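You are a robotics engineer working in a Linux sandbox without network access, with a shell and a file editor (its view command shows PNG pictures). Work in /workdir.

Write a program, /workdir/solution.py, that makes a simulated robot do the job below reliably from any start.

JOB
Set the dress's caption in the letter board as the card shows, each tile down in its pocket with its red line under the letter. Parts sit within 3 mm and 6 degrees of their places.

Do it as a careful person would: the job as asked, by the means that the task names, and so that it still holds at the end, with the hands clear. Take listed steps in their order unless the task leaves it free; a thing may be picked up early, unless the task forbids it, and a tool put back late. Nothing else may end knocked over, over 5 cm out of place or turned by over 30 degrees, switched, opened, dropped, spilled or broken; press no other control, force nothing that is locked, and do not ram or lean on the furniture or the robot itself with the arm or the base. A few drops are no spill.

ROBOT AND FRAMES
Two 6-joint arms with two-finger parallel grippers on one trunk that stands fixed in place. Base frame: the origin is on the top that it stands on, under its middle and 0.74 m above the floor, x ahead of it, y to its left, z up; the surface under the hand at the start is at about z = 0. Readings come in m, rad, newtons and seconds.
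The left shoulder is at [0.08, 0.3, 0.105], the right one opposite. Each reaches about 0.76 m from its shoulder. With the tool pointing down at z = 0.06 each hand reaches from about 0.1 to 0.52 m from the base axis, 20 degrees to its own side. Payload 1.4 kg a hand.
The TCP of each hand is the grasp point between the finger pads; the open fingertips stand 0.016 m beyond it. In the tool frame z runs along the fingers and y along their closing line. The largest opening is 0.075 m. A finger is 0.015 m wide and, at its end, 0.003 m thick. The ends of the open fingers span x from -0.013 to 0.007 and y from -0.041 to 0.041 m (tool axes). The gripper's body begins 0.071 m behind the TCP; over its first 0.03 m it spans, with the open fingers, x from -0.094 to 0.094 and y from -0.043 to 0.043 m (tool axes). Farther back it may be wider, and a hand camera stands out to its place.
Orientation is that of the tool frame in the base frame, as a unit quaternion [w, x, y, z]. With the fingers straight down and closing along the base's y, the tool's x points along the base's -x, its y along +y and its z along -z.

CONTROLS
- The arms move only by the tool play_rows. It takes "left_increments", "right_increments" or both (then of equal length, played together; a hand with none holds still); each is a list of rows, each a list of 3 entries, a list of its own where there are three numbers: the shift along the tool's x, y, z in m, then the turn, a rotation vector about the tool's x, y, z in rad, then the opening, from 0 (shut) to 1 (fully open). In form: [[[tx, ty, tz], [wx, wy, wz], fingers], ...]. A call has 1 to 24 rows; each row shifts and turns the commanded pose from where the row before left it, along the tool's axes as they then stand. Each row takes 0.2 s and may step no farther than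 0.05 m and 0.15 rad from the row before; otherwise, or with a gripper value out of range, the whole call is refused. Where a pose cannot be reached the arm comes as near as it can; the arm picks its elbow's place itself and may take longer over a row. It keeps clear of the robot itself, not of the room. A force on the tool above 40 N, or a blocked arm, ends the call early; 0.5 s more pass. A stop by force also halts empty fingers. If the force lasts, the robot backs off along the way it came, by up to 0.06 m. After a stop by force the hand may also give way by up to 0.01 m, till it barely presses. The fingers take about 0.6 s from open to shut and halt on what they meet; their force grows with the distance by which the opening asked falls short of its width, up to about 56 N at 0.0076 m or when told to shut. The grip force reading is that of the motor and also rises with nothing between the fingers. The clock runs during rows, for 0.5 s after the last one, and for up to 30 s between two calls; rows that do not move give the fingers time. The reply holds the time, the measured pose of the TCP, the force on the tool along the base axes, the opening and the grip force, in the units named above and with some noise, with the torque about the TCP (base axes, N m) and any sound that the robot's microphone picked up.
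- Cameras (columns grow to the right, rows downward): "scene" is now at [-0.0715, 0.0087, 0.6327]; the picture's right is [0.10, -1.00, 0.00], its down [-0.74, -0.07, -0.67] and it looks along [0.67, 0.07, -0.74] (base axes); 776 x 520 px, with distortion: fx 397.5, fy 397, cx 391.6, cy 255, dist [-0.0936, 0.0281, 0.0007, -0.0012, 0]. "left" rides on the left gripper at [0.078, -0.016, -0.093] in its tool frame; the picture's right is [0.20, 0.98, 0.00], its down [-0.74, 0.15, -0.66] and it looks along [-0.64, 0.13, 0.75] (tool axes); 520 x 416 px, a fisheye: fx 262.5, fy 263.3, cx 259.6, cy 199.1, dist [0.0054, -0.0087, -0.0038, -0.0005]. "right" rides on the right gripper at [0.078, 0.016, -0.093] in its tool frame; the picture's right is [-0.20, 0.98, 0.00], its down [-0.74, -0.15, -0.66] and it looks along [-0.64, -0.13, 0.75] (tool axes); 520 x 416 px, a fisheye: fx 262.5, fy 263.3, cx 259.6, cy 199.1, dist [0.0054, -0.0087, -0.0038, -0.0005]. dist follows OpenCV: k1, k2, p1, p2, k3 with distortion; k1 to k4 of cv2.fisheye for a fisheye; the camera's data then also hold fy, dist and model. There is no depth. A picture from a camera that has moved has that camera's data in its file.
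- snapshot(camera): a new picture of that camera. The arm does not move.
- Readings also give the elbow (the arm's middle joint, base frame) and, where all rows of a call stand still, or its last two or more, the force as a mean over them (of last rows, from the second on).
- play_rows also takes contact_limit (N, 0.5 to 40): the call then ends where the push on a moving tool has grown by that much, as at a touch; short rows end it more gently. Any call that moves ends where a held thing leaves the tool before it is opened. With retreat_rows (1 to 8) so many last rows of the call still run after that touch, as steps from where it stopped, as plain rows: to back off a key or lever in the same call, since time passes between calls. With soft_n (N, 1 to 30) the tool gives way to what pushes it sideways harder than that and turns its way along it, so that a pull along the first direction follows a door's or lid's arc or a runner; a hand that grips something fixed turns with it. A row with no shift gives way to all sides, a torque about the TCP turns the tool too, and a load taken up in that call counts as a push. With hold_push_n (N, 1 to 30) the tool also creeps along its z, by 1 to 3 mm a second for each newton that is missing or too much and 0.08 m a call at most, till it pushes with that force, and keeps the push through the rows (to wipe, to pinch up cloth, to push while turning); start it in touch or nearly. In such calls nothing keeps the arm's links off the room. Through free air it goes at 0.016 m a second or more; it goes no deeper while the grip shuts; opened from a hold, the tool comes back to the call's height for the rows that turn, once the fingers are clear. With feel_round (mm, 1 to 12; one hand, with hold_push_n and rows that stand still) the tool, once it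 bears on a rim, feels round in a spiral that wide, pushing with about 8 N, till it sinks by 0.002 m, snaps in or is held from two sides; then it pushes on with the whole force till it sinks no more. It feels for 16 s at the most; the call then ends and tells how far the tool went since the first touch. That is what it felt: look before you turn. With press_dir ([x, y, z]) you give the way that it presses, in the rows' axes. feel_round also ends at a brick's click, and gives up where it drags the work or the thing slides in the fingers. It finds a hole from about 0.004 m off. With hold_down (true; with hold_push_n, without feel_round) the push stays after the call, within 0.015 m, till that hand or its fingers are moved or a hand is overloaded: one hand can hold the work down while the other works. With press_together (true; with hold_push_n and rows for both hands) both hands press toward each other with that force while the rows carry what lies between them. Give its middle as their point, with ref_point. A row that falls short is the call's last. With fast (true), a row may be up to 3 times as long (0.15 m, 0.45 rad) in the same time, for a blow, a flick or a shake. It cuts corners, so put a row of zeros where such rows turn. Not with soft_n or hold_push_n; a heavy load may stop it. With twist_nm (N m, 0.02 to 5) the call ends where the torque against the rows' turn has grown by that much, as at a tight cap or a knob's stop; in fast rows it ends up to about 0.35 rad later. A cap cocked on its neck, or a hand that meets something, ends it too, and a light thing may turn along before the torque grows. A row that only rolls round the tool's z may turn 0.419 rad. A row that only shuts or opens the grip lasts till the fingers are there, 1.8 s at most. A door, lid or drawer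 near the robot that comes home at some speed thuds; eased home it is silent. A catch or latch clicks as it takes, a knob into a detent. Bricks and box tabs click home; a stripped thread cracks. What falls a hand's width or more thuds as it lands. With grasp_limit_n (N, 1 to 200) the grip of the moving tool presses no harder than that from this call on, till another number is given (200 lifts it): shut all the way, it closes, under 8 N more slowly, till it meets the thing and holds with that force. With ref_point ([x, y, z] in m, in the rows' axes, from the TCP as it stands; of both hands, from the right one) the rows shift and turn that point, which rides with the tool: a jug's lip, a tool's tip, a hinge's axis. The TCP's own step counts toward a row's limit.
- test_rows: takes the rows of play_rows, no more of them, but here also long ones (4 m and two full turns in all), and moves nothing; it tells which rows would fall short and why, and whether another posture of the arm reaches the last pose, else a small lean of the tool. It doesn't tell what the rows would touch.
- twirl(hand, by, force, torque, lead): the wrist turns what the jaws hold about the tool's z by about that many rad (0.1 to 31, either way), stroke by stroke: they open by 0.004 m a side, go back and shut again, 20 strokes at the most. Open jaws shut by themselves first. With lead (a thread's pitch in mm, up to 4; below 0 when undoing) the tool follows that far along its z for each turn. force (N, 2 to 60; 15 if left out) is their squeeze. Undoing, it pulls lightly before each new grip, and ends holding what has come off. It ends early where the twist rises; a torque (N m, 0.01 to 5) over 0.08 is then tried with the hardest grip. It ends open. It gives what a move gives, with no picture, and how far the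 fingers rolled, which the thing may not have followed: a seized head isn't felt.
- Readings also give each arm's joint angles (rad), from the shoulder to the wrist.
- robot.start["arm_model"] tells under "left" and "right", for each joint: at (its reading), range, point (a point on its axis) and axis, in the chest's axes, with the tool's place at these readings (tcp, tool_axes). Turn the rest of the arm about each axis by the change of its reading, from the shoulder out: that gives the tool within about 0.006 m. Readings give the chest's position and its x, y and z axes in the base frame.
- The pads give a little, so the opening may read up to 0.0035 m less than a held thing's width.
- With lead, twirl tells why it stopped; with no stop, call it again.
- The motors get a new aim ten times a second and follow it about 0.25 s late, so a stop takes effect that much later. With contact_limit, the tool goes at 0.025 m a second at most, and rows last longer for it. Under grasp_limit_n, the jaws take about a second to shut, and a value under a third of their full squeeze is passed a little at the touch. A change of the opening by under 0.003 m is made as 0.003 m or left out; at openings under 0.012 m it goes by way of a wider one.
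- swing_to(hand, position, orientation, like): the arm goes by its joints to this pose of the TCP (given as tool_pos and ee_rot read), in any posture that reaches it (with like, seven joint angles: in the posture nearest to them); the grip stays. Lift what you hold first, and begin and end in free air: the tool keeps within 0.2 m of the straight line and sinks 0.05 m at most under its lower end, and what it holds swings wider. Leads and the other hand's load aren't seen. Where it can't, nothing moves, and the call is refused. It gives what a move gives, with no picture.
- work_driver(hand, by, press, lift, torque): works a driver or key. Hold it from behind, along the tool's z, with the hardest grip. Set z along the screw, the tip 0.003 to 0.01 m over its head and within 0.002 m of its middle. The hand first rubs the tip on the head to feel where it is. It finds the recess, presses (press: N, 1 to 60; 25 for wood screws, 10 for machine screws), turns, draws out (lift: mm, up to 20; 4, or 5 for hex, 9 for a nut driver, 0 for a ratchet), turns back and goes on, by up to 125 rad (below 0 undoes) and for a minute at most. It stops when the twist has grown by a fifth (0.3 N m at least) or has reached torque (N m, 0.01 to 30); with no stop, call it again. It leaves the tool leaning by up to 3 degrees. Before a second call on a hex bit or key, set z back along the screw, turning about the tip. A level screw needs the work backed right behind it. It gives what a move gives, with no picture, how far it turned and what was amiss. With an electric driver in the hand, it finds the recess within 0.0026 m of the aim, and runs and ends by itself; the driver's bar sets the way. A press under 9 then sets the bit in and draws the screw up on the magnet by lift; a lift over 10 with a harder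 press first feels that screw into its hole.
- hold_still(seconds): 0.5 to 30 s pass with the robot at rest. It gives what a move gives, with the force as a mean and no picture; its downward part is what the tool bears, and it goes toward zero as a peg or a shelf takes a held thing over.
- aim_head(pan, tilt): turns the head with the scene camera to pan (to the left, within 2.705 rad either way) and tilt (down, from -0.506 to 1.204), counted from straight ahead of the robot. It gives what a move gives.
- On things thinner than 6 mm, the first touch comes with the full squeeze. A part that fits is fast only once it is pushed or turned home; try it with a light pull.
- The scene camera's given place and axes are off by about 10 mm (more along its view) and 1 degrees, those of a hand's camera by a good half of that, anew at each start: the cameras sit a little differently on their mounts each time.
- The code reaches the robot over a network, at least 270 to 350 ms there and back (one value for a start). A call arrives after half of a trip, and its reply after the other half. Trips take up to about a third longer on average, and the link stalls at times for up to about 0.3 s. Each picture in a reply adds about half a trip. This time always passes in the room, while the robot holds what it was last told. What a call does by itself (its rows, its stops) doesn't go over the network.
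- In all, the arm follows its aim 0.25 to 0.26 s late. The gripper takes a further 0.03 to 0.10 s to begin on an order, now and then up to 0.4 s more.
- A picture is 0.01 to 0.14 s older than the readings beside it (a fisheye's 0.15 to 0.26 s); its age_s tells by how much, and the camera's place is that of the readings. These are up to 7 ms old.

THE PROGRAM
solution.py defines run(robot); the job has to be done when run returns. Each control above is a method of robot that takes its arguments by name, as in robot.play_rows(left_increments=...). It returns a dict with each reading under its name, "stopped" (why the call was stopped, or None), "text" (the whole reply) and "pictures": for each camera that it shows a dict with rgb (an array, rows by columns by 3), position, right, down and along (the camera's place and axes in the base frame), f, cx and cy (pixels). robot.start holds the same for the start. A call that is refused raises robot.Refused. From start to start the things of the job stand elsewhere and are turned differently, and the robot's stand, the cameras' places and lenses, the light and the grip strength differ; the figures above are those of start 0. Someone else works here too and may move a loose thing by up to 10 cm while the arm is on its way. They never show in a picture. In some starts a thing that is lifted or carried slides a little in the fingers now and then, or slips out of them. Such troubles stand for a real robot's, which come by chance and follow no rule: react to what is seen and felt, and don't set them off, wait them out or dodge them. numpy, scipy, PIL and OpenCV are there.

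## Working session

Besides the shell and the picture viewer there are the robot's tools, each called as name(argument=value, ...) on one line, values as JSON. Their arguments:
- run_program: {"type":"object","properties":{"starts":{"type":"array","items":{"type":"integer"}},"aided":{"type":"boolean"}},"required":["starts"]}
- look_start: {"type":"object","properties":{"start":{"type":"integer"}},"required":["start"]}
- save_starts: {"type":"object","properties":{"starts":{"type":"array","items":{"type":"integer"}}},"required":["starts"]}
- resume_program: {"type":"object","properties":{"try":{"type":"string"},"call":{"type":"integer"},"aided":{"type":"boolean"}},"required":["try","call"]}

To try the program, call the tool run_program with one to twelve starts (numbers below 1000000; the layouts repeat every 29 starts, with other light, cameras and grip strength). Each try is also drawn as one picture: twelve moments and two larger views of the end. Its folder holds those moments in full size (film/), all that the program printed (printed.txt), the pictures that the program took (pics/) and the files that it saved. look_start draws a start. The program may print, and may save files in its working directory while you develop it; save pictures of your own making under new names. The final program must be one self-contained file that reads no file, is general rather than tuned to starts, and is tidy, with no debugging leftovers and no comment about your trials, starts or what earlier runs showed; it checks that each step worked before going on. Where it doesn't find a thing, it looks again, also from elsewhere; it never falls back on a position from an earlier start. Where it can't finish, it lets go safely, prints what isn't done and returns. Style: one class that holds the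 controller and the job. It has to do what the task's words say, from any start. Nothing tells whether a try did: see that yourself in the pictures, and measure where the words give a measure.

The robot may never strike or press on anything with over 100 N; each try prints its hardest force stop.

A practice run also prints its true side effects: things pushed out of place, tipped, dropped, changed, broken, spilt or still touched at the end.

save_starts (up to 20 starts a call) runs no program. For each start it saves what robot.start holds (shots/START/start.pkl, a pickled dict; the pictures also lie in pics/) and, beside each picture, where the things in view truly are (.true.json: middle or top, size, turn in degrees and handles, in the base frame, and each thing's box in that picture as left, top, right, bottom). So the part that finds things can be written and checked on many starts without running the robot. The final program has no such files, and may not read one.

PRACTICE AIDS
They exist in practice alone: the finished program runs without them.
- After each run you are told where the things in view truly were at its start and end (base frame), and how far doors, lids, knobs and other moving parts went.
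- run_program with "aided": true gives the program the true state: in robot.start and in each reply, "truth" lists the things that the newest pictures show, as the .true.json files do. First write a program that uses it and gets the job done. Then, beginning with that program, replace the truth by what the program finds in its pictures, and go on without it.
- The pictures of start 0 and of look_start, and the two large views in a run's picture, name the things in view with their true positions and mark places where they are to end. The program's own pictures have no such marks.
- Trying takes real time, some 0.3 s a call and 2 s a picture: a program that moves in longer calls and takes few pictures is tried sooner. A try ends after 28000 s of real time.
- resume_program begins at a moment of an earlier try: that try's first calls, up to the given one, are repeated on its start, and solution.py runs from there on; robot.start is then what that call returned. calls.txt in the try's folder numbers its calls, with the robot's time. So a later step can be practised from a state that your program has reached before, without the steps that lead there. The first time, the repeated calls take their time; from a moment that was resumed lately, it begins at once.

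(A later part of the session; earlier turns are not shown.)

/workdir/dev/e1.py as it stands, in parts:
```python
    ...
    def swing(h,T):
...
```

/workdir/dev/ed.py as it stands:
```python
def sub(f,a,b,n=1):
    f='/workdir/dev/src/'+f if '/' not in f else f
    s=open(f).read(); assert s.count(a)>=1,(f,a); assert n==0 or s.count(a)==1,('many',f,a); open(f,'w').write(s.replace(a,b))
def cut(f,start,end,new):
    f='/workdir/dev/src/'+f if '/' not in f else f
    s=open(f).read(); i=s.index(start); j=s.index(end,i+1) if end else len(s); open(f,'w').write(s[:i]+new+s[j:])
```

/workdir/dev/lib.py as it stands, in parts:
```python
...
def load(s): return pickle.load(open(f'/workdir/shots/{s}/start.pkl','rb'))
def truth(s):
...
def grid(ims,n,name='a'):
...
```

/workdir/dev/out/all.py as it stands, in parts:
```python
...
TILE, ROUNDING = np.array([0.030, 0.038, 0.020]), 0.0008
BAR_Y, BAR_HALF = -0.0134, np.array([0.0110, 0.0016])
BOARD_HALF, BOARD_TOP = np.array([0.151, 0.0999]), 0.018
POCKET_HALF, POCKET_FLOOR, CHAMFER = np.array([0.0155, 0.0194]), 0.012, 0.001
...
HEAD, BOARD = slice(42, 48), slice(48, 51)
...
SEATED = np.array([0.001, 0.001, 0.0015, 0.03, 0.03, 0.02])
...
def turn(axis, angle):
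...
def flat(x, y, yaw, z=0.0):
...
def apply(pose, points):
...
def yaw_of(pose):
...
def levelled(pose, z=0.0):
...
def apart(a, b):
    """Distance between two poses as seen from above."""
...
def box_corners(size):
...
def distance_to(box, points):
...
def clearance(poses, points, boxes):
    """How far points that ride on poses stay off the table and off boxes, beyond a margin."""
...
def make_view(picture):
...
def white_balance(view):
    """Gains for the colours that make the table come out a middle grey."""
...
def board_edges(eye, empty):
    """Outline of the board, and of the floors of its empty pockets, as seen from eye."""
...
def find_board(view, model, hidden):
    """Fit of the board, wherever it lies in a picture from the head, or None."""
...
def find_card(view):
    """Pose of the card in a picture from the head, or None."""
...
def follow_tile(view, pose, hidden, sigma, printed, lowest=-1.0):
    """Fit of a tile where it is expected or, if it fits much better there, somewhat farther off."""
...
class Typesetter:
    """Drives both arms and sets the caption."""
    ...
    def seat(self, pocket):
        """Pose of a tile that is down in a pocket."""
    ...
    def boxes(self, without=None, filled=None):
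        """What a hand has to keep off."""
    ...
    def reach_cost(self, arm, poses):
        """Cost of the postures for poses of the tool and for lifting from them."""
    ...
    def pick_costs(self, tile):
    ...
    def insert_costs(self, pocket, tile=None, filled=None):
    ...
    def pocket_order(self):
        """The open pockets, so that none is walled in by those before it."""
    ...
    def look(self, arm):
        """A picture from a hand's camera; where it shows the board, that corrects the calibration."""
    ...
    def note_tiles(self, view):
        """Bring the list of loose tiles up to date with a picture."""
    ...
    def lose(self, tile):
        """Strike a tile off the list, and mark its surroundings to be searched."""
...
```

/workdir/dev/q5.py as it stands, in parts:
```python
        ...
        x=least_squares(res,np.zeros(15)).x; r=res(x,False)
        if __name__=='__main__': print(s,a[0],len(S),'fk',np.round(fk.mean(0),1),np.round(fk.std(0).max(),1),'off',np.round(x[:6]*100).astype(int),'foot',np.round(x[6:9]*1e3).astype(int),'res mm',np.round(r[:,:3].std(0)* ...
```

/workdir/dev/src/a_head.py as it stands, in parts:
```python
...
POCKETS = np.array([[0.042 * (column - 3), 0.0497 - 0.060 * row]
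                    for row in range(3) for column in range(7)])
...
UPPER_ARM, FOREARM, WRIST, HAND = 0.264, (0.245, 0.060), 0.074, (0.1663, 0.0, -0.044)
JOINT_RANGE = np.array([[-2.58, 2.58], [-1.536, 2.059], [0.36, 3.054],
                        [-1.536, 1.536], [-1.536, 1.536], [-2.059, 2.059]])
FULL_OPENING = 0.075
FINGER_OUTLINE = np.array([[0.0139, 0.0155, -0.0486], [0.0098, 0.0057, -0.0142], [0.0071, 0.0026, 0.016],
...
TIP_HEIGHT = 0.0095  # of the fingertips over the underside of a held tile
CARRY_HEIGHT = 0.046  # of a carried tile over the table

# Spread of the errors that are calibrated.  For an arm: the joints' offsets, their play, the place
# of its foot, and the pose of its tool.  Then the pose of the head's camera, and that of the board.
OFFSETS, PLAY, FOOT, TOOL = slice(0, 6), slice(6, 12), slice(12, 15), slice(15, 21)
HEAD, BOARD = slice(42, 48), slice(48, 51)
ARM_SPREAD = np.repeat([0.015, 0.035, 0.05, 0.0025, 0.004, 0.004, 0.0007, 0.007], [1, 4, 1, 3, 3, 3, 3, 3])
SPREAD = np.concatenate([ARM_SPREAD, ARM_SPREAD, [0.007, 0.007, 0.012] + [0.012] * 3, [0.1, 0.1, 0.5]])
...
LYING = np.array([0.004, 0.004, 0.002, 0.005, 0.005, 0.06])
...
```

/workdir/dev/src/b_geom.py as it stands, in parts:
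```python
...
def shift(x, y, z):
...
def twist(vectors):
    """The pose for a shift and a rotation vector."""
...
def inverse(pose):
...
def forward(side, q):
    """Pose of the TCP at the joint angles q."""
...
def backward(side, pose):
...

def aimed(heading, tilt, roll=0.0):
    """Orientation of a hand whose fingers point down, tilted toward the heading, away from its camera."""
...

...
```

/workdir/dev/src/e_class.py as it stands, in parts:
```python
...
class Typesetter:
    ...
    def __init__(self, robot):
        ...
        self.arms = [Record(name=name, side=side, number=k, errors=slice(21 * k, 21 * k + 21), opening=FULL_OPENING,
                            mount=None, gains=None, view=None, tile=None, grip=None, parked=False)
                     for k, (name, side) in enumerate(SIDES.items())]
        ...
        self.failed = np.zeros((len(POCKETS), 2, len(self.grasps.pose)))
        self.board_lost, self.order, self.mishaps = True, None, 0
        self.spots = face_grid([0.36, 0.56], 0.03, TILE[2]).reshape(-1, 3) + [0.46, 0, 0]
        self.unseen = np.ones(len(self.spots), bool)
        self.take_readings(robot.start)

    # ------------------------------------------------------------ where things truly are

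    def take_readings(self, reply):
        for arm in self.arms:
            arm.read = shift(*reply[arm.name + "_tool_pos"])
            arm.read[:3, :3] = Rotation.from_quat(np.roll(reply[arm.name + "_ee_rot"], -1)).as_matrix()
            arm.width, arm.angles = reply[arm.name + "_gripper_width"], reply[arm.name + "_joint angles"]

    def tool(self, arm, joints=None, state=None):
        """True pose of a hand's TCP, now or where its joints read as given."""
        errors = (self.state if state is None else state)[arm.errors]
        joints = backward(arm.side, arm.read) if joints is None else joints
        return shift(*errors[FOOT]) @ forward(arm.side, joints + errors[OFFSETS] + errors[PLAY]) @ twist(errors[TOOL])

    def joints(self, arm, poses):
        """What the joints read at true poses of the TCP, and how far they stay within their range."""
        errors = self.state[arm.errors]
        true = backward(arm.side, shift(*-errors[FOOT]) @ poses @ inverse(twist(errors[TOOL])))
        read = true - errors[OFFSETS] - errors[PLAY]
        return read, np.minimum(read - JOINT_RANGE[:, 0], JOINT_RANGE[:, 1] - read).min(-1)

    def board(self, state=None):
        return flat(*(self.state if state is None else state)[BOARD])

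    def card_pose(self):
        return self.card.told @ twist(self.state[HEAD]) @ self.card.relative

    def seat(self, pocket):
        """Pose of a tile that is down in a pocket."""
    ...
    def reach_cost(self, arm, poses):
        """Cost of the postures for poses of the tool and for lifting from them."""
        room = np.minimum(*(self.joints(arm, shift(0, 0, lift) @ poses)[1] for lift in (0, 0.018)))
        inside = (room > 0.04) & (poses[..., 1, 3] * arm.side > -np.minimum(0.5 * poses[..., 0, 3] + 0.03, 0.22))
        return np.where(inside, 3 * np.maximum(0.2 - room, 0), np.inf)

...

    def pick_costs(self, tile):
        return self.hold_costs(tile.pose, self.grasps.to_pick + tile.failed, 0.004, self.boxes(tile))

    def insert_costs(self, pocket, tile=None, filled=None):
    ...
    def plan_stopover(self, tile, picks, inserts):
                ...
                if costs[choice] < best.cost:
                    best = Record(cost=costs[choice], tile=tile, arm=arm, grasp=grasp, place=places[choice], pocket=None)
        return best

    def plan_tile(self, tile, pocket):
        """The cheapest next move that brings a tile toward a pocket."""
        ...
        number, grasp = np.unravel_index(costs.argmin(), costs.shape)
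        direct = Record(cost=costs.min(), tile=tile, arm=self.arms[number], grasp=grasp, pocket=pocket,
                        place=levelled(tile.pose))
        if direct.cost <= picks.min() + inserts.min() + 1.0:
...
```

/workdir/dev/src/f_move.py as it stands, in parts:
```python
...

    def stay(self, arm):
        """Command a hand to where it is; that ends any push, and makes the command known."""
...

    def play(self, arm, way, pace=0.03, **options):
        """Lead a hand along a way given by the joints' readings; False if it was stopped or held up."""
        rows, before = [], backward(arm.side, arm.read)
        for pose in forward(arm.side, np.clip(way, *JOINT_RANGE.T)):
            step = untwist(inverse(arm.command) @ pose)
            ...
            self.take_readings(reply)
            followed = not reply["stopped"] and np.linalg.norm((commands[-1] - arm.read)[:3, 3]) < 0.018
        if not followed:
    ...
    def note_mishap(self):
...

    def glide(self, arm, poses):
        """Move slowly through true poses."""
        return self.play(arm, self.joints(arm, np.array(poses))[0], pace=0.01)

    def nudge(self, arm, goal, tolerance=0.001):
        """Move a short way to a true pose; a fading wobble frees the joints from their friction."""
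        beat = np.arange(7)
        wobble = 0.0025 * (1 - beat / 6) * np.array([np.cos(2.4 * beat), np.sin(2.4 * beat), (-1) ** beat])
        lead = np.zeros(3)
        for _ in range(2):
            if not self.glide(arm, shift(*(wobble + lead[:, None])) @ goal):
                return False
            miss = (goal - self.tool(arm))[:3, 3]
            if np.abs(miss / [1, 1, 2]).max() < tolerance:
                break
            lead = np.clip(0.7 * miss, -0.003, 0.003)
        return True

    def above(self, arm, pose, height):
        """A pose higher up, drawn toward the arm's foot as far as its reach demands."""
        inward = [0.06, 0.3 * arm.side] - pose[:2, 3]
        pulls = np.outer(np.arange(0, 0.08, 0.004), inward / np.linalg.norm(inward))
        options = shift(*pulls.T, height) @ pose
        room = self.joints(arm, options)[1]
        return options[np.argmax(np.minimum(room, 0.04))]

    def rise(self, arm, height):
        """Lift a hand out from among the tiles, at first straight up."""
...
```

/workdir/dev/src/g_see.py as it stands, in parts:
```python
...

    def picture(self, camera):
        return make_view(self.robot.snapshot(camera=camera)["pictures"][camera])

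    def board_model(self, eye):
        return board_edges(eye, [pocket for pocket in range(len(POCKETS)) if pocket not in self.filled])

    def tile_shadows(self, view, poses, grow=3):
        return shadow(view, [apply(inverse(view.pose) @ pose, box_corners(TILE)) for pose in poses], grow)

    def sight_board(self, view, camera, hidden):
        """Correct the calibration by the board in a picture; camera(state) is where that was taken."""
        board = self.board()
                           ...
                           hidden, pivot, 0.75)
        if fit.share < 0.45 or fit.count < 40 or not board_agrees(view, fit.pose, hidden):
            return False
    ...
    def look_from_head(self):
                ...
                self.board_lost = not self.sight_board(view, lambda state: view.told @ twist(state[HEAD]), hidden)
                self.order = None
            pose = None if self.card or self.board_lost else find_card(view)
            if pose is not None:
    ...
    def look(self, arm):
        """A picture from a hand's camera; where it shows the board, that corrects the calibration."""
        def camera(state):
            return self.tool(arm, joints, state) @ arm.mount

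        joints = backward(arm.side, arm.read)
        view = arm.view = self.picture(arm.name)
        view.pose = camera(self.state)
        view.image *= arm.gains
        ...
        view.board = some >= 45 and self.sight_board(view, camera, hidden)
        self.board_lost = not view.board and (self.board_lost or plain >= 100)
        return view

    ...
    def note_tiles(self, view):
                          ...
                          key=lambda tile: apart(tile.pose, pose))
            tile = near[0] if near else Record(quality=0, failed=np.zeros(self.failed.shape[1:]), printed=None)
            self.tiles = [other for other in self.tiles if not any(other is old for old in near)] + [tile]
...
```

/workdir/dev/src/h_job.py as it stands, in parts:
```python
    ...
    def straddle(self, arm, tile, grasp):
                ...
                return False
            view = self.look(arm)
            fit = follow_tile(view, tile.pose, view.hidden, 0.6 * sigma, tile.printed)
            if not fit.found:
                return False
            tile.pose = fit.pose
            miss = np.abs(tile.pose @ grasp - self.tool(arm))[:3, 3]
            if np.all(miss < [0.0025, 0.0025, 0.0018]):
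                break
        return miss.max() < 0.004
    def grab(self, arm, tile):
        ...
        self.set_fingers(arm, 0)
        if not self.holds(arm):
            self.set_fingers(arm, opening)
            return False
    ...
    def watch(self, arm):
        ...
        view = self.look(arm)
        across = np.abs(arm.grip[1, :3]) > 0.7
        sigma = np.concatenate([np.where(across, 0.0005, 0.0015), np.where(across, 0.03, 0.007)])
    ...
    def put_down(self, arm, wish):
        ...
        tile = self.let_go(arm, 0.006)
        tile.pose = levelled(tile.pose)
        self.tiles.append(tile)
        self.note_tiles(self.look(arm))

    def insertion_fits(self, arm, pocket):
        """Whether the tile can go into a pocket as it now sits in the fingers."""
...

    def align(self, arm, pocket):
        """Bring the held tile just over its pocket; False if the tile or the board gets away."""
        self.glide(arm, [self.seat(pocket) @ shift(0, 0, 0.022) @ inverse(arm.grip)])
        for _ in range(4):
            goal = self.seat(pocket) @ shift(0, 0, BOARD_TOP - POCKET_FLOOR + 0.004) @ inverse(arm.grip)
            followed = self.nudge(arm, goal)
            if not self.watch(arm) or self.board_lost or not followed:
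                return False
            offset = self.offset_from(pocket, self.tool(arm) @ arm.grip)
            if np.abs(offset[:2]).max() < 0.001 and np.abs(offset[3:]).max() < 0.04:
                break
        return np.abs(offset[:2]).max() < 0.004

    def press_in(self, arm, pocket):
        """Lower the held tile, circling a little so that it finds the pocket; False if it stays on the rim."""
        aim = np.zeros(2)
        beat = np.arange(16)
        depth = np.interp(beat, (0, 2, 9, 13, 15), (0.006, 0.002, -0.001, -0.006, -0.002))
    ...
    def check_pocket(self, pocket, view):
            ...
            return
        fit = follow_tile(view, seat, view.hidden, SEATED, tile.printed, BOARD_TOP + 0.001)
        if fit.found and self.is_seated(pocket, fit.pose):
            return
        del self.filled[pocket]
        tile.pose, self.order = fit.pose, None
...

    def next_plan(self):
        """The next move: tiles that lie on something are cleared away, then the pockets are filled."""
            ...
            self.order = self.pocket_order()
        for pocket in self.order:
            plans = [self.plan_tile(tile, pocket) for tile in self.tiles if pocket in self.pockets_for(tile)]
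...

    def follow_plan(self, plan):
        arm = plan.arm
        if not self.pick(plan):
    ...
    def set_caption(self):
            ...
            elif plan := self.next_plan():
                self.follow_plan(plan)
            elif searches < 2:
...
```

```bash
cd /workdir/dev && cp -r src src_ctx4 && python - <<'E'
from ed import *
# ---- A, B
sub('a_head.py','[0.36, 3.054]','[0.46, 3.054]')
sub('a_head.py','ARM_SPREAD = np.repeat([0.015, 0.035, 0.05, 0.0025, 0.004, 0.004, 0.0007, 0.007], [1, 4, 1, 3, 3, 3, 3, 3])',
 'ARM_SPREAD = np.append([0.012, 0.01, 0.016, 0.05, 0.025, 0.045], np.repeat([0.0025, 0.004, 0.0025, 0.0007, 0.007], 3))')
sub('b_geom.py','''def aimed(heading''','''def room_in_range(q):
    return np.minimum(q - JOINT_RANGE[:, 0], JOINT_RANGE[:, 1] - q).min(-1)


def kept_in_range(q):
    """The joint angles brought into their range; too straight an elbow draws the hand back, not down."""
    lacking = np.maximum(JOINT_RANGE[2, 0] - q[..., 2:3], 0)
    return np.clip(q + lacking * [0, -0.49, 1, -0.51, 0, 0], *JOINT_RANGE.T)


def aimed(heading''')
cut('e_class.py','''    def take_readings(self, reply):''','''    def board(self''','''    def take_readings(self, reply):
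        for arm in self.arms:
            arm.read = shift(*reply[arm.name + "_tool_pos"])
            arm.read[:3, :3] = Rotation.from_quat(np.roll(reply[arm.name + "_ee_rot"], -1)).as_matrix()
            arm.width = reply[arm.name + "_gripper_width"]

    @staticmethod
    def foot(arm, errors):
        """Shift of a whole arm; the readings of its hand's place are nearly true in the posture at the start."""
        read, true = forward(arm.side, [arm.home, arm.home + errors[OFFSETS]])[:, :3, 3]
        return shift(*errors[FOOT] + read - true)

    def tool(self, arm, joints=None, state=None):
        """True pose of a hand's TCP, now or where its joints read as given."""
        errors = (self.state if state is None else state)[arm.errors]
        joints = backward(arm.side, arm.read) if joints is None else joints
        return self.foot(arm, errors) @ forward(arm.side, joints + errors[OFFSETS] + errors[PLAY]) @ twist(errors[TOOL])

    def joints(self, arm, poses):
        """What the joints read at true poses of the TCP, and how far they and their readings stay within range."""
        errors = self.state[arm.errors]
        read = backward(arm.side, inverse(self.foot(arm, errors)) @ poses @ inverse(twist(errors[TOOL])))
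        read = read - errors[OFFSETS] - errors[PLAY]
        return read, np.minimum(room_in_range(read), room_in_range(backward(arm.side, poses) + ELBOW_GIVE))

''')
sub('a_head.py','FULL_OPENING = 0.075','ELBOW_GIVE = np.array([0, 0, 0.1, 0, 0, 0])\nFULL_OPENING = 0.075')
sub('e_class.py','''        self.take_readings(robot.start)
''','''        self.take_readings(robot.start)
        for arm in self.arms:
            arm.command, arm.home = arm.read, backward(arm.side, arm.read)
''')
sub('e_class.py','mount=None, gains=None,','lead=np.zeros(3), mount=None, gains=None,')
sub('e_class.py','self.board_lost, self.order, self.mishaps = True, None, 0','self.board_lost, self.board_vouched, self.order, self.mishaps = True, False, None, 0')
sub('e_class.py','''        room = np.minimum(*(self.joints(arm, shift(0, 0, lift) @ poses)[1] for lift in (0, 0.018)))
''','''        joints, room = self.joints(arm, poses)
        room = np.minimum(room, self.joints(arm, shift(0, 0, 0.018) @ poses)[1])
''')
sub('e_class.py','return np.where(inside, 3 * np.maximum(0.2 - room, 0), np.inf)','return np.where(inside, 3 * np.maximum(0.2 - room, 0) + 1.5 * np.maximum(0.8 - joints[..., 2], 0), np.inf)')
# ---- C
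cut('f_move.py','    def stay(self, arm):','    def play(','''    def swing(self, arm, joints):
        """Command a hand to where its joints read as given; unlike rows, this leaves no doubt about the command."""
        pan, shoulder, elbow, pitch, yaw, roll = joints = kept_in_range(joints)
        pose, side = forward(arm.side, joints), arm.side
        with suppress(self.robot.Refused):
            self.take_readings(self.robot.swing_to(
                hand=arm.name, position=pose[:3, 3].tolist(),
                orientation=np.roll(Rotation.from_matrix(pose[:3, :3]).as_quat(), 1).tolist(),
                like=np.array([-side * pan, shoulder, 0, elbow, pitch, np.pi / 2 + side * yaw, -side * roll]).tolist()))
            arm.command, arm.lead = pose, np.zeros(3)

    def stay(self, arm):
        """Command a hand to where it is, which ends any push; a stretched arm draws back a little."""
        self.swing(arm, self.joints(arm, self.above(arm, self.tool(arm), 0))[0])

''')
sub('f_move.py','np.clip(way, *JOINT_RANGE.T)','kept_in_range(np.array(way))')
cut('f_move.py','    def glide(self','    def above(','''    def glide(self, arm, poses):
        """Move slowly through true poses."""
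        return self.play(arm, self.joints(arm, shift(*arm.lead) @ np.array(poses))[0], pace=0.01)

    def nudge(self, arm, goal, tolerance=0.001):
        """Move a short way to a true pose; a fading wobble frees the joints from their friction."""
        beat = np.arange(7)
        wobble = 0.0025 * (1 - beat / 6) * np.array([np.cos(2.4 * beat), np.sin(2.4 * beat), (-1) ** beat])
        for _ in range(2):
            if not self.glide(arm, shift(*wobble) @ goal):
                return False
            miss = (goal - self.tool(arm))[:3, 3]
            if np.abs(miss / [1, 1, 2]).max() < tolerance:
                break
            arm.lead = np.clip(arm.lead + np.clip(0.6 * miss, -0.003, 0.003), -0.007, 0.007)
        return True

''')
sub('f_move.py','''            else:
                return True
        self.note_mishap()''','''            else:
                self.swing(arm, way[-1])
                return True
        self.note_mishap()''')
# ---- D
cut('g_see.py','    def picture(self','    def board_model','''    def picture(self, camera):
        """A picture, taken when the hands have come to rest."""
        for _ in range(4):
            before = np.array([arm.read for arm in self.arms])
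            reply = self.robot.snapshot(camera=camera)
            self.take_readings(reply)
            if np.abs([arm.read for arm in self.arms] - before)[:, :3, 3].max() < 0.001:
                break
        return make_view(reply["pictures"][camera])

''')
sub('g_see.py','''        def camera(state):
            return self.tool(arm, joints, state) @ arm.mount

        joints = backward(arm.side, arm.read)
        view = arm.view = self.picture(arm.name)
''','''        def camera(state):
            return self.tool(arm, joints, state) @ arm.mount

        view = arm.view = self.picture(arm.name)
        joints = backward(arm.side, arm.read)
''')
# ---- E
sub('g_see.py','if fit.share < 0.45 or fit.count < 40','if fit.share < 0.35 or fit.count < 40')
sub('g_see.py','''        self.board_lost = not view.board and (self.board_lost or plain >= 100)
''','''        self.board_vouched &= not view.board
        self.board_lost = not view.board and (self.board_lost or plain >= 100 and not self.board_vouched)
''')
sub('g_see.py','''                self.order = None
            pose = None''','''                self.board_vouched, self.order = True, None
            pose = None''')
E
grep -n "picked True" /workdir/runs/017_start4[0-4]/trace.txt | awk '{print $4}' | sort -n | uniq -c | awk '{printf "%s:%s ",$2,$1}'; grep -c "look" /workdir/runs/017_start40/trace.txt; sed -n 60,125p /workdir/runs/017_start40/trace.txt | cut -c1-150
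```

```text
True:94 249
  90   look l board True  0.76 201 [ 4.6  0.1  0.5 -0.3 -0.0 -0.1]
  91    nudge 1 [ 0.4 -1.0  1.1] lead [-0.3  0.7 -1.1]
  92   look l board True  0.75 165 [ 0.1  0.0 -1.2 -0.3 -0.5 -0.3]
  92     tile clear 0.93 108 [-0.4 -0.1  0.3  0.0  0.0  0.1]
  93    nudge 1 [-0.1 -0.1 -0.0] lead [ 0.1 -0.2  0.0]
  94   look l board True  0.74 127 [ 1.0 -0.3  0.2  0.0  0.1  0.1]
  94     tile clear 0.91 106 [-0.0 -0.3  0.3  0.0  0.0  0.2]
  97   look l board True  0.79 201 [ 0.6 -0.1  0.2  0.1  0.1 -0.1]
  97     tile clear 0.83 96 [-0.0 -0.5  0.2  0.0  0.4 -0.0]
  97  picked True 0.0373 [ 0.0 -0.5  0.5  0.0  0.5 -0.0]
 100   look l board True  0.84 255 [-1.0  0.7  1.6  0.3 -0.4  0.1]
 100     tile clear 0.82 95 [ 0.2 -0.6 -0.2  0.0 -0.6 -0.0]
 103    nudge 2 [-0.2  1.1 -0.4] lead [ 0.8 -1.3  2.2]
 104   look l board True  0.76 212 [-0.2 -2.0 -1.6 -0.1 -0.1 -0.1]
 104     tile clear 0.87 101 [-0.0 -0.6  0.3  0.1  0.9 -0.0]
 104     offset [-1.2  1.3 11.8 -0.2  1.0  0.2]
 106    nudge 2 [ 0.3  0.1 -0.8] lead [ 0.3 -0.8  1.8]
 107   look l board True  0.77 213 [ 0.6 -1.0 -0.7 -0.1 -0.2 -0.1]
 107     tile clear 0.87 101 [-0.1 -0.5 -0.0  0.1  0.2  0.0]
 107     offset [-1.3  1.1 10.2 -0.3  0.4  0.2]
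 109    nudge 2 [-0.2 -0.2  0.6] lead [ 0.7 -0.8  2.3]
 110   look l board True  0.80 216 [ 0.2 -0.9 -0.2 -0.0 -0.1 -0.1]
 110     tile clear 0.85 99 [ 0.1 -0.6  0.1  0.1  0.0  0.0]
 110     offset [-0.3  0.5 11.2 -0.3  0.3  0.2]
 110  align True
 112   look l board True  0.77 197 [-1.1 -0.1 -1.0 -0.0 -0.0  0.1]
 112     tile clear 0.84 87 [ 0.1 -0.6  0.2  0.0 -0.3 -0.0]
 112     offset [ 0.1 -0.1  1.8  0.2 -0.4  0.1]
 112  press True
 115   look l board True  0.82 254 [ 0.9  2.3  8.6  0.9 -0.5  0.0]
 115   CHECK 4 skipped
 115 INSERT 4 True
 115 PICK L [ 639.4 -139.1   -0.8] right q2 tilt35 inc0 w38 -> [325.0  95.0] cost 1.6
 119   look r board False  None 
 120    nudge 1 [0.8 0.5 1.1] lead [-0.8 -0.4 -1.0]
 121   look r board False  None 
 121     tile clear 0.84 85 [-0.5 -0.7 -0.2  0.0 -0.0 -0.1]
 122    nudge 1 [0.2 0.8 0.8] lead [-0.2 -0.8 -0.8]
 123   look r board False  None 
 123     tile clear 0.79 77 [-0.1 -0.8 -0.6  0.0 -0.0  0.3]
 126   look r board False  None 
 126     tile clear 0.80 81 [ 0.9  0.3  0.1  0.1 -0.5  0.0]
 126  picked True 0.0373 [ 1.1  0.3 -1.4  0.1 -0.7  0.0]
 128   look r board True  0.71 222 [-3.6  2.2  2.3 -0.1  0.1 -0.7]
 128     tile clear 0.78 79 [ 1.0  0.1  0.2  0.0 -0.0 -0.1]
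 132   look r board True  0.69 294 [-0.7  0.7  0.2  0.0  0.0 -0.3]
 132 PUT DOWN
 132 PICK L [323.3  95.9  -1.0] left q2 tilt-10 inc0 w38 -> 2 cost 0.0
 136   look l board True  0.78 195 [ 0.4 -1.4 -1.7 -0.8  0.2 -0.1]
 137    nudge 1 [-1.1  1.3 -0.1] lead [ 0.3 -1.1 -0.5]
 138   look l board True  0.76 126 [ 0.1  0.3 -1.0 -0.3  0.0 -0.1]
 138     tile clear 0.81 81 [ 0.0  0.2  0.2  0.0  0.0 -0.3]
 139    nudge 1 [-1.0  0.6  1.2] lead [ 0.4 -0.4 -1.7]
 140   look l board True  0.79 95 [ 0.3  0.2 -1.1 -0.2  0.0 -0.1]
 140     tile clear 0.75 75 [-0.0 -0.1  0.1  0.0  0.0  0.2]
 143   look l board True  0.80 174 [-0.2 -0.9  0.3 -0.3  0.2  0.0]
 143     tile clear 0.81 81 [-0.2 -0.1  0.5  0.0 -1.6  0.1]
 143  picked True 0.0373 [-0.3 -0.1 -1.2  0.0 -1.6  0.1]
 145   look l board True  0.77 252 [-2.2 -0.8 -2.5 -0.2 -0.0  0.2]
 145     tile clear 0.78 78 [ 0.4 -0.2  0.4  0.1 -1.2  0.1]
 148    nudge 2 [ 0.6 -0.0  0.9] lead [ 0.8 -0.6 -0.0]
 149   look l board True  0.74 220 [ 0.7 -1.3 -0.6 -0.1 -0.0 -0.0]
 149     tile clear 0.76 76 [ 0.1 -0.2  0.1  0.0 -0.4  0.0]
 149     offset [-0.6  1.7 11.8 -0.1 -0.5  0.1]
 150    nudge 1 [-0.9  0.7 -0.6] lead [ 0.6 -0.8  0.3]
 151   look l board True  0.74 216 [ 0.2 -0.7 -0.4  0.0 -0.1 -0.1]
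```

```bash
cd /workdir/dev && python - <<'E'
from ed import *
cut('f_move.py','    def above(','    def rise(','''    def above(self, arm, pose, height):
        """A pose higher up, drawn toward the arm's foot as far as its reach demands."""
        inward, pulls = [0.06, 0.3 * arm.side] - pose[:2, 3], np.arange(0, 0.08, 0.002)
        options = shift(*np.outer(inward / np.linalg.norm(inward), pulls), height) @ pose
        return options[np.argmax(np.minimum(self.joints(arm, options)[1], 0.04) - pulls)]

''')
cut('h_job.py','''        if not self.holds(arm):
            arm.tile.pose''','        across = np.abs','''        view = self.look(arm)
        if not self.holds(arm):
            arm.tile.pose = self.tool(arm) @ arm.grip
            self.lose(arm.tile)
            arm.tile = None
            self.note_tiles(self.look(arm))
            return False
''')
cut('h_job.py','    def align(','    def press_in','''    def align(self, arm, pocket):
        """Bring the held tile just over its pocket; False if the tile or the board gets away."""
        sighted = arm.view.board
        self.glide(arm, [self.seat(pocket) @ shift(0, 0, 0.022) @ inverse(arm.grip)])
        for _ in range(4):
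            goal = self.seat(pocket) @ shift(0, 0, BOARD_TOP - POCKET_FLOOR + 0.004) @ inverse(arm.grip)
            followed = self.nudge(arm, goal)
            if not self.watch(arm) or self.board_lost or not followed:
                return False
            sighted |= arm.view.board
            offset = self.offset_from(pocket, self.tool(arm) @ arm.grip)
            if sighted and np.abs(offset[:2]).max() < 0.001 and np.abs(offset[3:]).max() < 0.04:
                break
        self.board_lost = not sighted
        return sighted and np.abs(offset[:2]).max() < 0.004

''')
sub('h_job.py','''        fit = follow_tile(view, seat, view.hidden, SEATED, tile.printed, BOARD_TOP + 0.001)
        if fit.found and self.is_seated(pocket, fit.pose):
            return
''','''        for printed in (None, tile.printed):
            fit = follow_tile(view, seat, view.hidden, SEATED, printed, BOARD_TOP + 0.001)
            if (fit.found if printed is tile.printed else fit.clear) and self.is_seated(pocket, fit.pose):
                return
''')
E
cat > p1.py <<'E'
from lib import *
def fake(s):
    d=load(s); J=Typesetter(Record(start=d)); B,tl=truth(s); J.state[BOARD]=[B[0,3],B[1,3],yaw_of(B)]
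    c=None
    for k in (s,s+29):
        try: v=make_view(load(k)['pictures']['scene'])
        except Exception: continue
        v.image*=white_balance(v); c=find_card(v)
        if c is not None:
            f=find_board(v,lambda e:board_edges(e,np.arange(21)),np.zeros(v.image.shape[:2],np.uint8)); c=B@inverse(f.pose)@c; break
    if c is None: c=flat(max(B[0,3]+.27,.7),B[1,3],-np.pi/2,.13)@turn('x',1.05); print('card guessed',s)
    J.card=Record(told=np.eye(4),relative=c); J.glyphs={p:0 for p in [0,1,2,3,4,5,7,8,9,10,11,14,15,16,18,19,20]}
    J.tiles=[Record(pose=T,failed=np.zeros(J.failed.shape[1:])) for T in tl]; return J
def top(J,extra=(),k=520,title=''):
    im=np.full((500,620,3),255,np.uint8); P=lambda p:np.int32(np.stack([310-p[...,1]*k,490-p[...,0]*k],-1))
    for s in(1,-1):
        for r in(.62,.66,.70): cv2.circle(im,tuple(P(np.array([.06,.3*s]))),int(r*k),(220,220,220),1)
    for pose,size in J.boxes(): cv2.polylines(im,[cv2.convexHull(P(apply(pose,box_corners(size))))],True,(0,0,0),1)
    for p in J.glyphs: cv2.polylines(im,[cv2.convexHull(P(apply(J.seat(p),box_corners(TILE))))],True,(0,160,0),1)
    for t in J.tiles: cv2.polylines(im,[P(apply(t.pose,np.array([[-.011,BAR_Y,0],[.011,BAR_Y,0]])))],False,(0,0,255),1)
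    for T,c in extra: cv2.polylines(im,[cv2.convexHull(P(apply(T,box_corners(TILE))))],True,c,2)
    cv2.putText(im,title,(4,14),0,.5,0); return im
if __name__=='__main__':
  for s in map(int,sys.argv[1:]):
    J=fake(s); t=time.time(); G=J.grasps; tilt=(np.degrees(np.arccos(-G.pose[:,2,2]))*np.sign(-G.pose[:,2,0])).round().astype(int); inc=np.degrees(np.arcsin(G.pose[:,2,1])).round().astype(int); mis=np.degrees(np.arccos(abs(G.pose[:,:,1]).max(1))).round().astype(int)
    bad=[];hi=[]
    for T in J.tiles:
        c=J.pick_costs(T)
        if np.isinf(c.min()):
            reach=min(J.reach_cost(a,T.pose@G.pose).min() for a in J.arms)
            bad.append((*T.pose[:2,3].round(2).tolist(),round(float(np.hypot(T.pose[0,3]-.06,abs(T.pose[1,3])-.3)),3),'blocked' if reach<9 else 'far'))
        elif c.min()>1.5: k=c.min(0).argmin(); hi.append((int(tilt[k]),int(inc[k]),int(mis[k]),round(float(c.min()),1)))
    n=len(J.tiles); J.tiles=[]; o=J.pocket_order(); P=[]
    for p in o:
        c=J.insert_costs(p)+G.to_pick; P.append((p,int(tilt[c.min(0).argmin()]) if c.min()<99 else 99,round(float(c.min()),1))); J.filled[p]=0
    print(s,n,'tiles',bad,hi,'pockets',[p for p in P if abs(p[1])>30],flush=True)
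E
(python p1.py $(seq 0 14) > out/p1a.txt 2>&1 &) ; python p1.py $(seq 15 28) > out/p1b.txt 2>&1; sleep 20; cat out/p1a.txt out/p1b.txt
```

```text
0 15 tiles [] [] pockets []
1 15 tiles [] [] pockets []
2 15 tiles [] [] pockets []
3 15 tiles [] [] pockets []
4 15 tiles [] [] pockets []
5 15 tiles [] [] pockets [(2, 40, 1.5), (1, 35, 1.4), (3, 35, 1.2)]
6 15 tiles [] [] pockets [(3, 40, 1.5), (2, 35, 1.2), (4, 35, 1.2)]
7 15 tiles [] [] pockets []
8 15 tiles [] [] pockets [(16, 46, 2.4), (15, 43, 2.1), (14, 40, 1.7), (18, 35, 1.2), (9, 35, 1.2)]
9 15 tiles [] [] pockets [(3, 35, 1.1), (2, 35, 1.2)]
10 15 tiles [] [] pockets []
11 15 tiles [] [] pockets []
12 15 tiles [] [(49, 18, 24, 3.7)] pockets [(4, 35, 1.4), (5, 35, 1.2)]
13 15 tiles [] [] pockets []
14 15 tiles [] [] pockets []
15 15 tiles [] [] pockets []
16 15 tiles [(0.77, 0.31, 0.709, 'blocked')] [] pockets [(7, 99, inf), (0, 49, 2.6), (14, 49, 2.6), (8, 46, 2.3), (1, 40, 1.5), (15, 40, 1.6), (9, 40, 1.3), (16, 35, 0.9), (2, 35, 0.9)]
17 15 tiles [] [] pockets []
18 15 tiles [] [] pockets [(4, 40, 1.5), (5, 35, 1.2), (3, 35, 1.2)]
19 15 tiles [] [] pockets [(4, 40, 1.5), (5, 35, 1.2), (3, 35, 1.2)]
20 15 tiles [] [] pockets []
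21 15 tiles [] [] pockets []
22 15 tiles [] [] pockets [(7, 35, 0.9)]
23 15 tiles [] [] pockets []
card guessed 24
24 15 tiles [] [] pockets []
card guessed 25
25 15 tiles [] [] pockets []
26 15 tiles [] [] pockets []
27 15 tiles [] [] pockets []
card guessed 28
28 15 tiles [] [] pockets [(2, 40, 1.5), (1, 35, 1.2), (3, 35, 1.2)]
```

```bash
cd /workdir/dev && cat > p2.py <<'E'
from p1 import *
def surveyed(run):
    log=pickle.load(open(f'/workdir/runs/{run}/log.pkl','rb')); return max(log,key=lambda l:len(l['tiles']) if not l['filled'] else 0)
if __name__=='__main__':
  ims=[]
  for s,run in [(12,'016_start41'),(16,'016_start45'),(19,'016_start48'),(4,'016_start33')]:
    J=fake(s); L=surveyed(run)
    ex=[(T,(255,0,0)) for T in L['tiles'] if min(apart(T,t.pose) for t in J.tiles)>.02]
    ims.append(top(J,ex,title=str(s))); print(s,len(L['tiles']),[mm(T)[[0,1,2,5]] for T,_ in ex], mm(J.board()), mm(L['board']))
  grid(ims,2)
E
python p2.py
```

```text
12 17 [array([ 285.8, -343. ,   -0.7,  -51.8]), array([379.2, 219.5,  -0.7, -23.5])] [522.  49.   0.  -0.  -0. -92.] [532.1  52.4   0.   -0.   -0.  -91.9]
16 17 [array([353.7, 194.8,   0.6, 170. ]), array([ 375.7, -279.5,   -0.9, -102.1])] [ 543.  -16.    0.   -0.   -0. -178.] [ 536.   -13.1    0.    -0.    -0.  -178. ]
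19 17 [array([ 426. , -259.1,    0.4, -161.7]), array([454.6, 437.3,  -1.3, 136.4])] [530.  50.   0.   0.   0. -90.] [544.3  46.    0.   -0.   -0.  -90.3]
4 17 [array([ 489.9,  198.7,    0.5, -140.9]), array([ 209.8, -219. ,    0.4,   84.7])] [435. -30.   0.   0.   0.   0.] [426.9 -36.2   0.    0.    0.   -1.2]
```

View /workdir/dev/out/a.png

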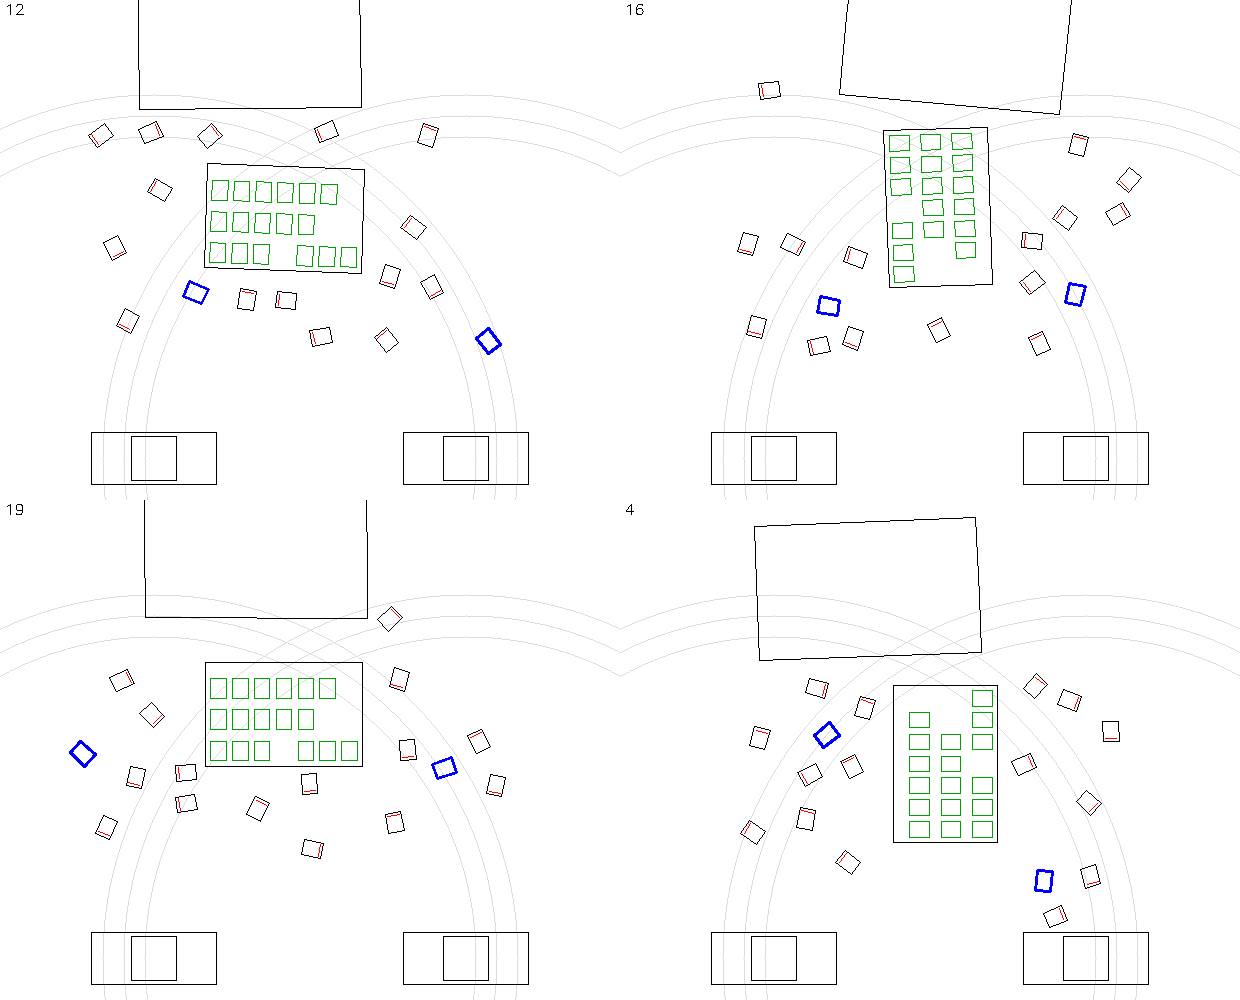

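```bash
cd /workdir/dev && python - <<'E'
from ed import *
sub('e_class.py','''    def pick_costs(self, tile):
        return self.hold_costs(tile.pose, self.grasps.to_pick + tile.failed, 0.004, self.boxes(tile))
''','''    def pick_costs(self, tile, filled=None):
        return self.hold_costs(tile.pose, self.grasps.to_pick + tile.failed, 0.004, self.boxes(tile, filled))
''')
sub('e_class.py','''    def plan_tile(self, tile, pocket):''','''    def plan_haul(self, point, way, tilts, rolls, boxes, depth=0.0):
        """The cheapest way to set shut fingertips on a point, which may lie sunk, and draw them along a way."""
        best = Record(cost=np.inf)
        for arm in self.arms:
            heading, tilt, roll = np.array(list(product(np.arange(-0.5, 0.6, 0.25), tilts, rolls))).T
            poses = aimed(heading + np.arctan2(point[1] - 0.3 * arm.side, point[0] - 0.06), tilt, roll)
            tips = apply(poses, self.hand[self.hand[:, 2] > 0.015])
            poses = shift(*(point - np.column_stack([tips[..., :2].mean(1), tips[..., 2].min(1)])).T) @ poses
            steps = [shift(*share * way) @ poses for share in np.linspace(0, 1, 4)]
            room = np.min([clearance(shift(0, 0, depth) @ step, self.body(arm, 0), boxes) for step in steps], 0)
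            costs = np.max([self.reach_cost(arm, step) for step in steps], 0) + 0.5 * tilt ** 2
            costs += np.where(room > 0, 100 * np.maximum(0.005 - room, 0), np.inf)
            if costs.min() < best.cost:
                best = Record(cost=costs.min(), arm=arm, touch=poses[costs.argmin()], way=way)
        return best

    def plan_drag(self, tile):
        """The cheapest way to drag a tile to where it is easier to pick up."""
        best, boxes, foot = Record(cost=np.inf), self.boxes(tile), tile.pose[:3, 3]
        for length, heading in product((0.03, 0.06, 0.09), np.arange(3, 10) * np.pi / 6):
            along = np.array([np.cos(heading), np.sin(heading), 0])
            track = foot + np.outer(np.arange(0, length + 0.005, 0.01), along) + [0, 0, TILE[2] / 2]
            room = np.min([distance_to(box, track) for box in boxes], 0)
            if room[1:].min() < min(room[0], 0.03):
                continue
            plan = self.plan_haul(foot + [0, 0, TILE[2]] - 0.003 * along, length * along,
                                  np.radians([20, 35, 45, 50, 55, 59, 63]), np.radians([0, -90, 90]), boxes)
            plan.cost += 0.6 + 4 * length + tile.drags
            if plan.cost < best.cost:
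                after = shift(*plan.way) @ tile.pose
                plan.cost += self.hold_costs(after, self.grasps.to_pick, 0.004, boxes).min()
                best = min(best, plan, key=lambda plan: plan.cost)
        best.tile, best.act = tile, self.drag_tile
        return best

    def plan_pull(self):
        """The cheapest way to pull the board nearer by one of its empty pockets."""
        plans, way = [], np.array([self.pulled - BOARD_PULL, 0, 0])
        for pocket in set(range(len(POCKETS))) - set(self.filled):
            ahead, aside = (self.board() - self.seat(pocket))[:2, 3]
            plans.append(self.plan_haul(self.seat(pocket)[:3, 3], way, np.radians([-10, 0, 10, 20]), [0],
                                        self.boxes(), BOARD_TOP - POCKET_FLOOR + 0.006))
            plans[-1].cost += 15 * abs(aside) - 3 * ahead
            plans[-1].act, plans[-1].pocket = self.pull_board, pocket
        return min(plans, key=lambda plan: plan.cost)

    def plan_fetch(self, tile):
        """The cheapest way to get a tile from an awkward place to a handy one."""
        picks = self.pick_costs(tile)
        plan = self.plan_stopover(tile, picks, np.array([self.grasps.to_insert] * 2))
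        if picks.min() > AWKWARD and tile.pose[2, 3] < 0.008:
            drag = self.plan_drag(tile)
            return drag if drag.cost < picks.min() else plan
        return plan

    def plan_tile(self, tile, pocket):''')
sub('e_class.py','''best = Record(cost=costs[choice], tile=tile, arm=arm, grasp=grasp, place=places[choice], pocket=None)''',
'''best = Record(cost=costs[choice], act=self.move_tile, tile=tile, arm=arm, grasp=grasp,
                                  place=places[choice], pocket=None)''')
sub('e_class.py','''        direct = Record(cost=costs.min(), tile=tile, arm=self.arms[number], grasp=grasp, pocket=pocket,
                        place=levelled(tile.pose))''','''        direct = Record(cost=costs.min(), act=self.move_tile, tile=tile, arm=self.arms[number], grasp=grasp,
                        place=levelled(tile.pose), pocket=pocket)''')
sub('e_class.py','self.board_lost, self.board_vouched, self.order, self.mishaps = True, False, None, 0',
 'self.board_lost, self.board_vouched, self.pulled = True, False, 0.0\n        self.order, self.mishaps = None, 0')
sub('a_head.py','''CARRY_HEIGHT = 0.046  # of a carried tile over the table
''','''CARRY_HEIGHT = 0.046  # of a carried tile over the table
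BOARD_PULL = 0.047  # how far the fingertips go to pull the board nearer, which moves it a centimetre less
AWKWARD = 2.2  # cost of a grasp from which it pays to bring the thing nearer first
''')
sub('f_move.py','def play(self, arm, way, pace=0.03, **options):','def play(self, arm, way, pace=0.03, lag=0.018, **options):')
sub('f_move.py','[:3, 3]) < 0.018','[:3, 3]) < lag')
sub('f_move.py','''    def glide(self, arm, poses):''','''    def glide(self, arm, poses, pace=0.01, **options):''')
sub('f_move.py','''np.array(poses))[0], pace=0.01)''','''np.array(poses))[0], pace, **options)''')
sub('f_move.py','''    def above(self''','''    def haul(self, arm, touch, way, depth):
        """Press the fingertips down on something and draw them along a way, leading them on against the friction."""
        shares = np.zeros(1)
        for _ in range(5):
            followed = self.glide(arm, shift(*(np.outer(shares, way) - [0, 0, depth]).T) @ touch, 0.005, lag=0.06)
            missing = 1 - (self.tool(arm) - touch)[:3, 3] @ way / (way @ way)
            if not followed or missing < 0.1:
                break
            shares = np.linspace(shares[-1], min(shares[-1] + missing, 1 + 0.04 / np.linalg.norm(way)), 5)[1:]
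        self.stay(arm)
        self.rise(arm, 0.035)

    def above(self''')
sub('g_see.py','Record(quality=0, failed=np.zeros(self.failed.shape[1:]), printed=None)','Record(quality=0, failed=np.zeros(self.failed.shape[1:]), drags=0)')
sub('h_job.py','''        tile.pose = levelled(tile.pose)
        self.tiles.append(tile)
''','''        tile.pose, tile.failed = levelled(tile.pose), 0.3 * tile.failed
        self.tiles.append(tile)
''')
sub('h_job.py','''    def insertion_fits(self''','''    def drag_tile(self, plan):
        """Draw a tile over the table with the shut fingertips on its face."""
        arm, tile, planned = plan.arm, plan.tile, plan.tile.pose
        arm.opening = 0
        tile.drags += 0.5
        if not self.go(arm, self.above(arm, plan.touch, 0.035)):
            return
        for _ in range(2):
            view = self.look(arm)
            fit = follow_tile(view, tile.pose, view.hidden, LYING, None)
            if not fit.found or apart(fit.pose, planned) > 0.02 or self.board_lost:
                self.rise(arm, 0.02)
                self.note_tiles(self.look(arm))
                return
            tile.pose, touch = fit.pose, shift(*(fit.pose - planned)[:3, 3]) @ plan.touch
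            self.nudge(arm, shift(0, 0, 0.01) @ touch, 0.002)
        self.haul(arm, touch, plan.way, 0.013)
        tile.pose, tile.failed = shift(*plan.way) @ tile.pose, 0.3 * tile.failed
        self.note_tiles(self.look(arm))

    def pull_board(self, plan):
        """Hook the shut fingertips into an empty pocket and pull the board nearer."""
        arm, before = plan.arm, self.board()
        touch = inverse(self.seat(plan.pocket)) @ plan.touch
        arm.opening = 0
        if self.go(arm, self.above(arm, plan.touch, 0.045)) and self.look(arm).board:
            self.nudge(arm, self.seat(plan.pocket) @ shift(0, 0, 0.014) @ touch, 0.002)
            self.look(arm)
            if not self.board_lost:
                self.haul(arm, self.seat(plan.pocket) @ touch, plan.way, 0.004)
        self.look_from_head()
        self.pulled += max(apart(before, self.board()), 0.004)

    def insertion_fits(self''')
cut('h_job.py','    def next_plan(','        for pocket in self.order:','''    def is_awkward(self, tile):
        """Whether a tile lies on something, or will be hard to pick up once the board is full."""
        return tile.pose[2, 3] > 0.008 or self.pick_costs(tile, self.glyphs).min() > AWKWARD

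    def next_plan(self):
        """The next move: what lies awkwardly is fetched first, then the pockets are filled."""
        open_pockets = set(self.glyphs) - set(self.filled)
        if self.pulled < 0.012 and any(np.min(
                [self.reach_cost(arm, self.seat(pocket) @ self.grasps.pose) for arm in self.arms]
                + self.grasps.to_insert + self.failed[pocket]) > AWKWARD for pocket in open_pockets):
            plan = self.plan_pull()
            if plan.cost < 3:
                return plan
        for tile in filter(self.is_awkward, self.tiles):
            plan = self.plan_fetch(tile)
            if plan.cost < 9:
                return plan
        if self.order is None:
            self.order = self.pocket_order()
''')
sub('h_job.py','''    def follow_plan(self, plan):
''','''    def move_tile(self, plan):
        """Take a tile to its pocket, or to a place on the table."""
''')
sub('h_job.py','self.follow_plan(plan)','plan.act(plan)')
sub('h_job.py','''        for arm in self.arms:
            if arm.tile:
                self.put_down(arm, levelled(self.tool(arm) @ arm.grip))
            self.park(arm)
''','''        for arm in self.arms:
            self.mishaps = 0
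            with suppress(RuntimeError, self.robot.Refused):
                if arm.tile:
                    self.put_down(arm, levelled(self.tool(arm) @ arm.grip))
                self.park(arm)
''')
sub('/workdir/dev/p1.py','failed=np.zeros(J.failed.shape[1:]))','failed=np.zeros(J.failed.shape[1:]),drags=0)')
E
cat > p3.py <<'E'
from p1 import *
def ori(T): return np.round(np.degrees([np.arctan2(T[1,2],T[0,2]),np.arccos(-T[2,2]),np.arctan2(T[2,1],-T[2,0])]))
ims=[]
for s in map(int,sys.argv[1:]):
    J=fake(s); t=time.time(); ex=[]
    aw=[t_ for t_ in J.tiles if J.is_awkward(t_)]; print(s,'awkward',len(aw),round(time.time()-t,1))
    for T in aw:
        t=time.time(); p=J.plan_drag(T); f=J.plan_fetch(T)
        print('  tile',mm(T.pose)[:2],'pick',J.pick_costs(T).min().round(2),'full',J.pick_costs(T,J.glyphs).min().round(2),'drag',np.round(p.cost,2),*((p.arm.name,p.way*1e3,ori(p.touch),J.joints(p.arm,p.touch)[0].round(2)) if p.cost<99 else ()),'fetch',getattr(f,'act',print).__name__,np.round(f.cost,1),round(time.time()-t,1))
    t=time.time(); w=max(np.min([J.reach_cost(a,J.seat(p)@J.grasps.pose) for a in J.arms]+J.grasps.to_insert) for p in J.glyphs); print('  worst pocket',w.round(2),round(time.time()-t,1))
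    if w>2: p=J.plan_pull(); print('  pull',p.cost,p.pocket,p.arm.name,ori(p.touch))
E
python p3.py 12 16 19 4 8 5
```

```text
12 awkward 1 1.8
  tile [689. -31.] pick 3.7 full 3.91 drag 1.49 right [-30.     -51.9615   0.    ] [ 9. 45. 90.] [ 0.39  1.05  0.89  0.43 -0.16  1.73] fetch drag_tile 1.5 2.7
  worst pocket 0.88 0.1
16 awkward 1 1.4
  tile [769. 309.] pick inf full inf drag 1.63 left [-60.   0.   0.] [-14.  50.  90.] [-0.    1.13  0.79  0.36 -0.18  1.72] fetch drag_tile 1.6 2.1
  worst pocket 2.92 0.1
  pull -0.2751714220652669 13 left [-70.  10.   0.]
19 awkward 0 1.7
  worst pocket 0.93 0.1
4 awkward 0 1.5
  worst pocket 0.25 0.1
8 awkward 0 1.4
  worst pocket 1.65 0.1
5 awkward 0 1.4
  worst pocket 1.22 0.1
```

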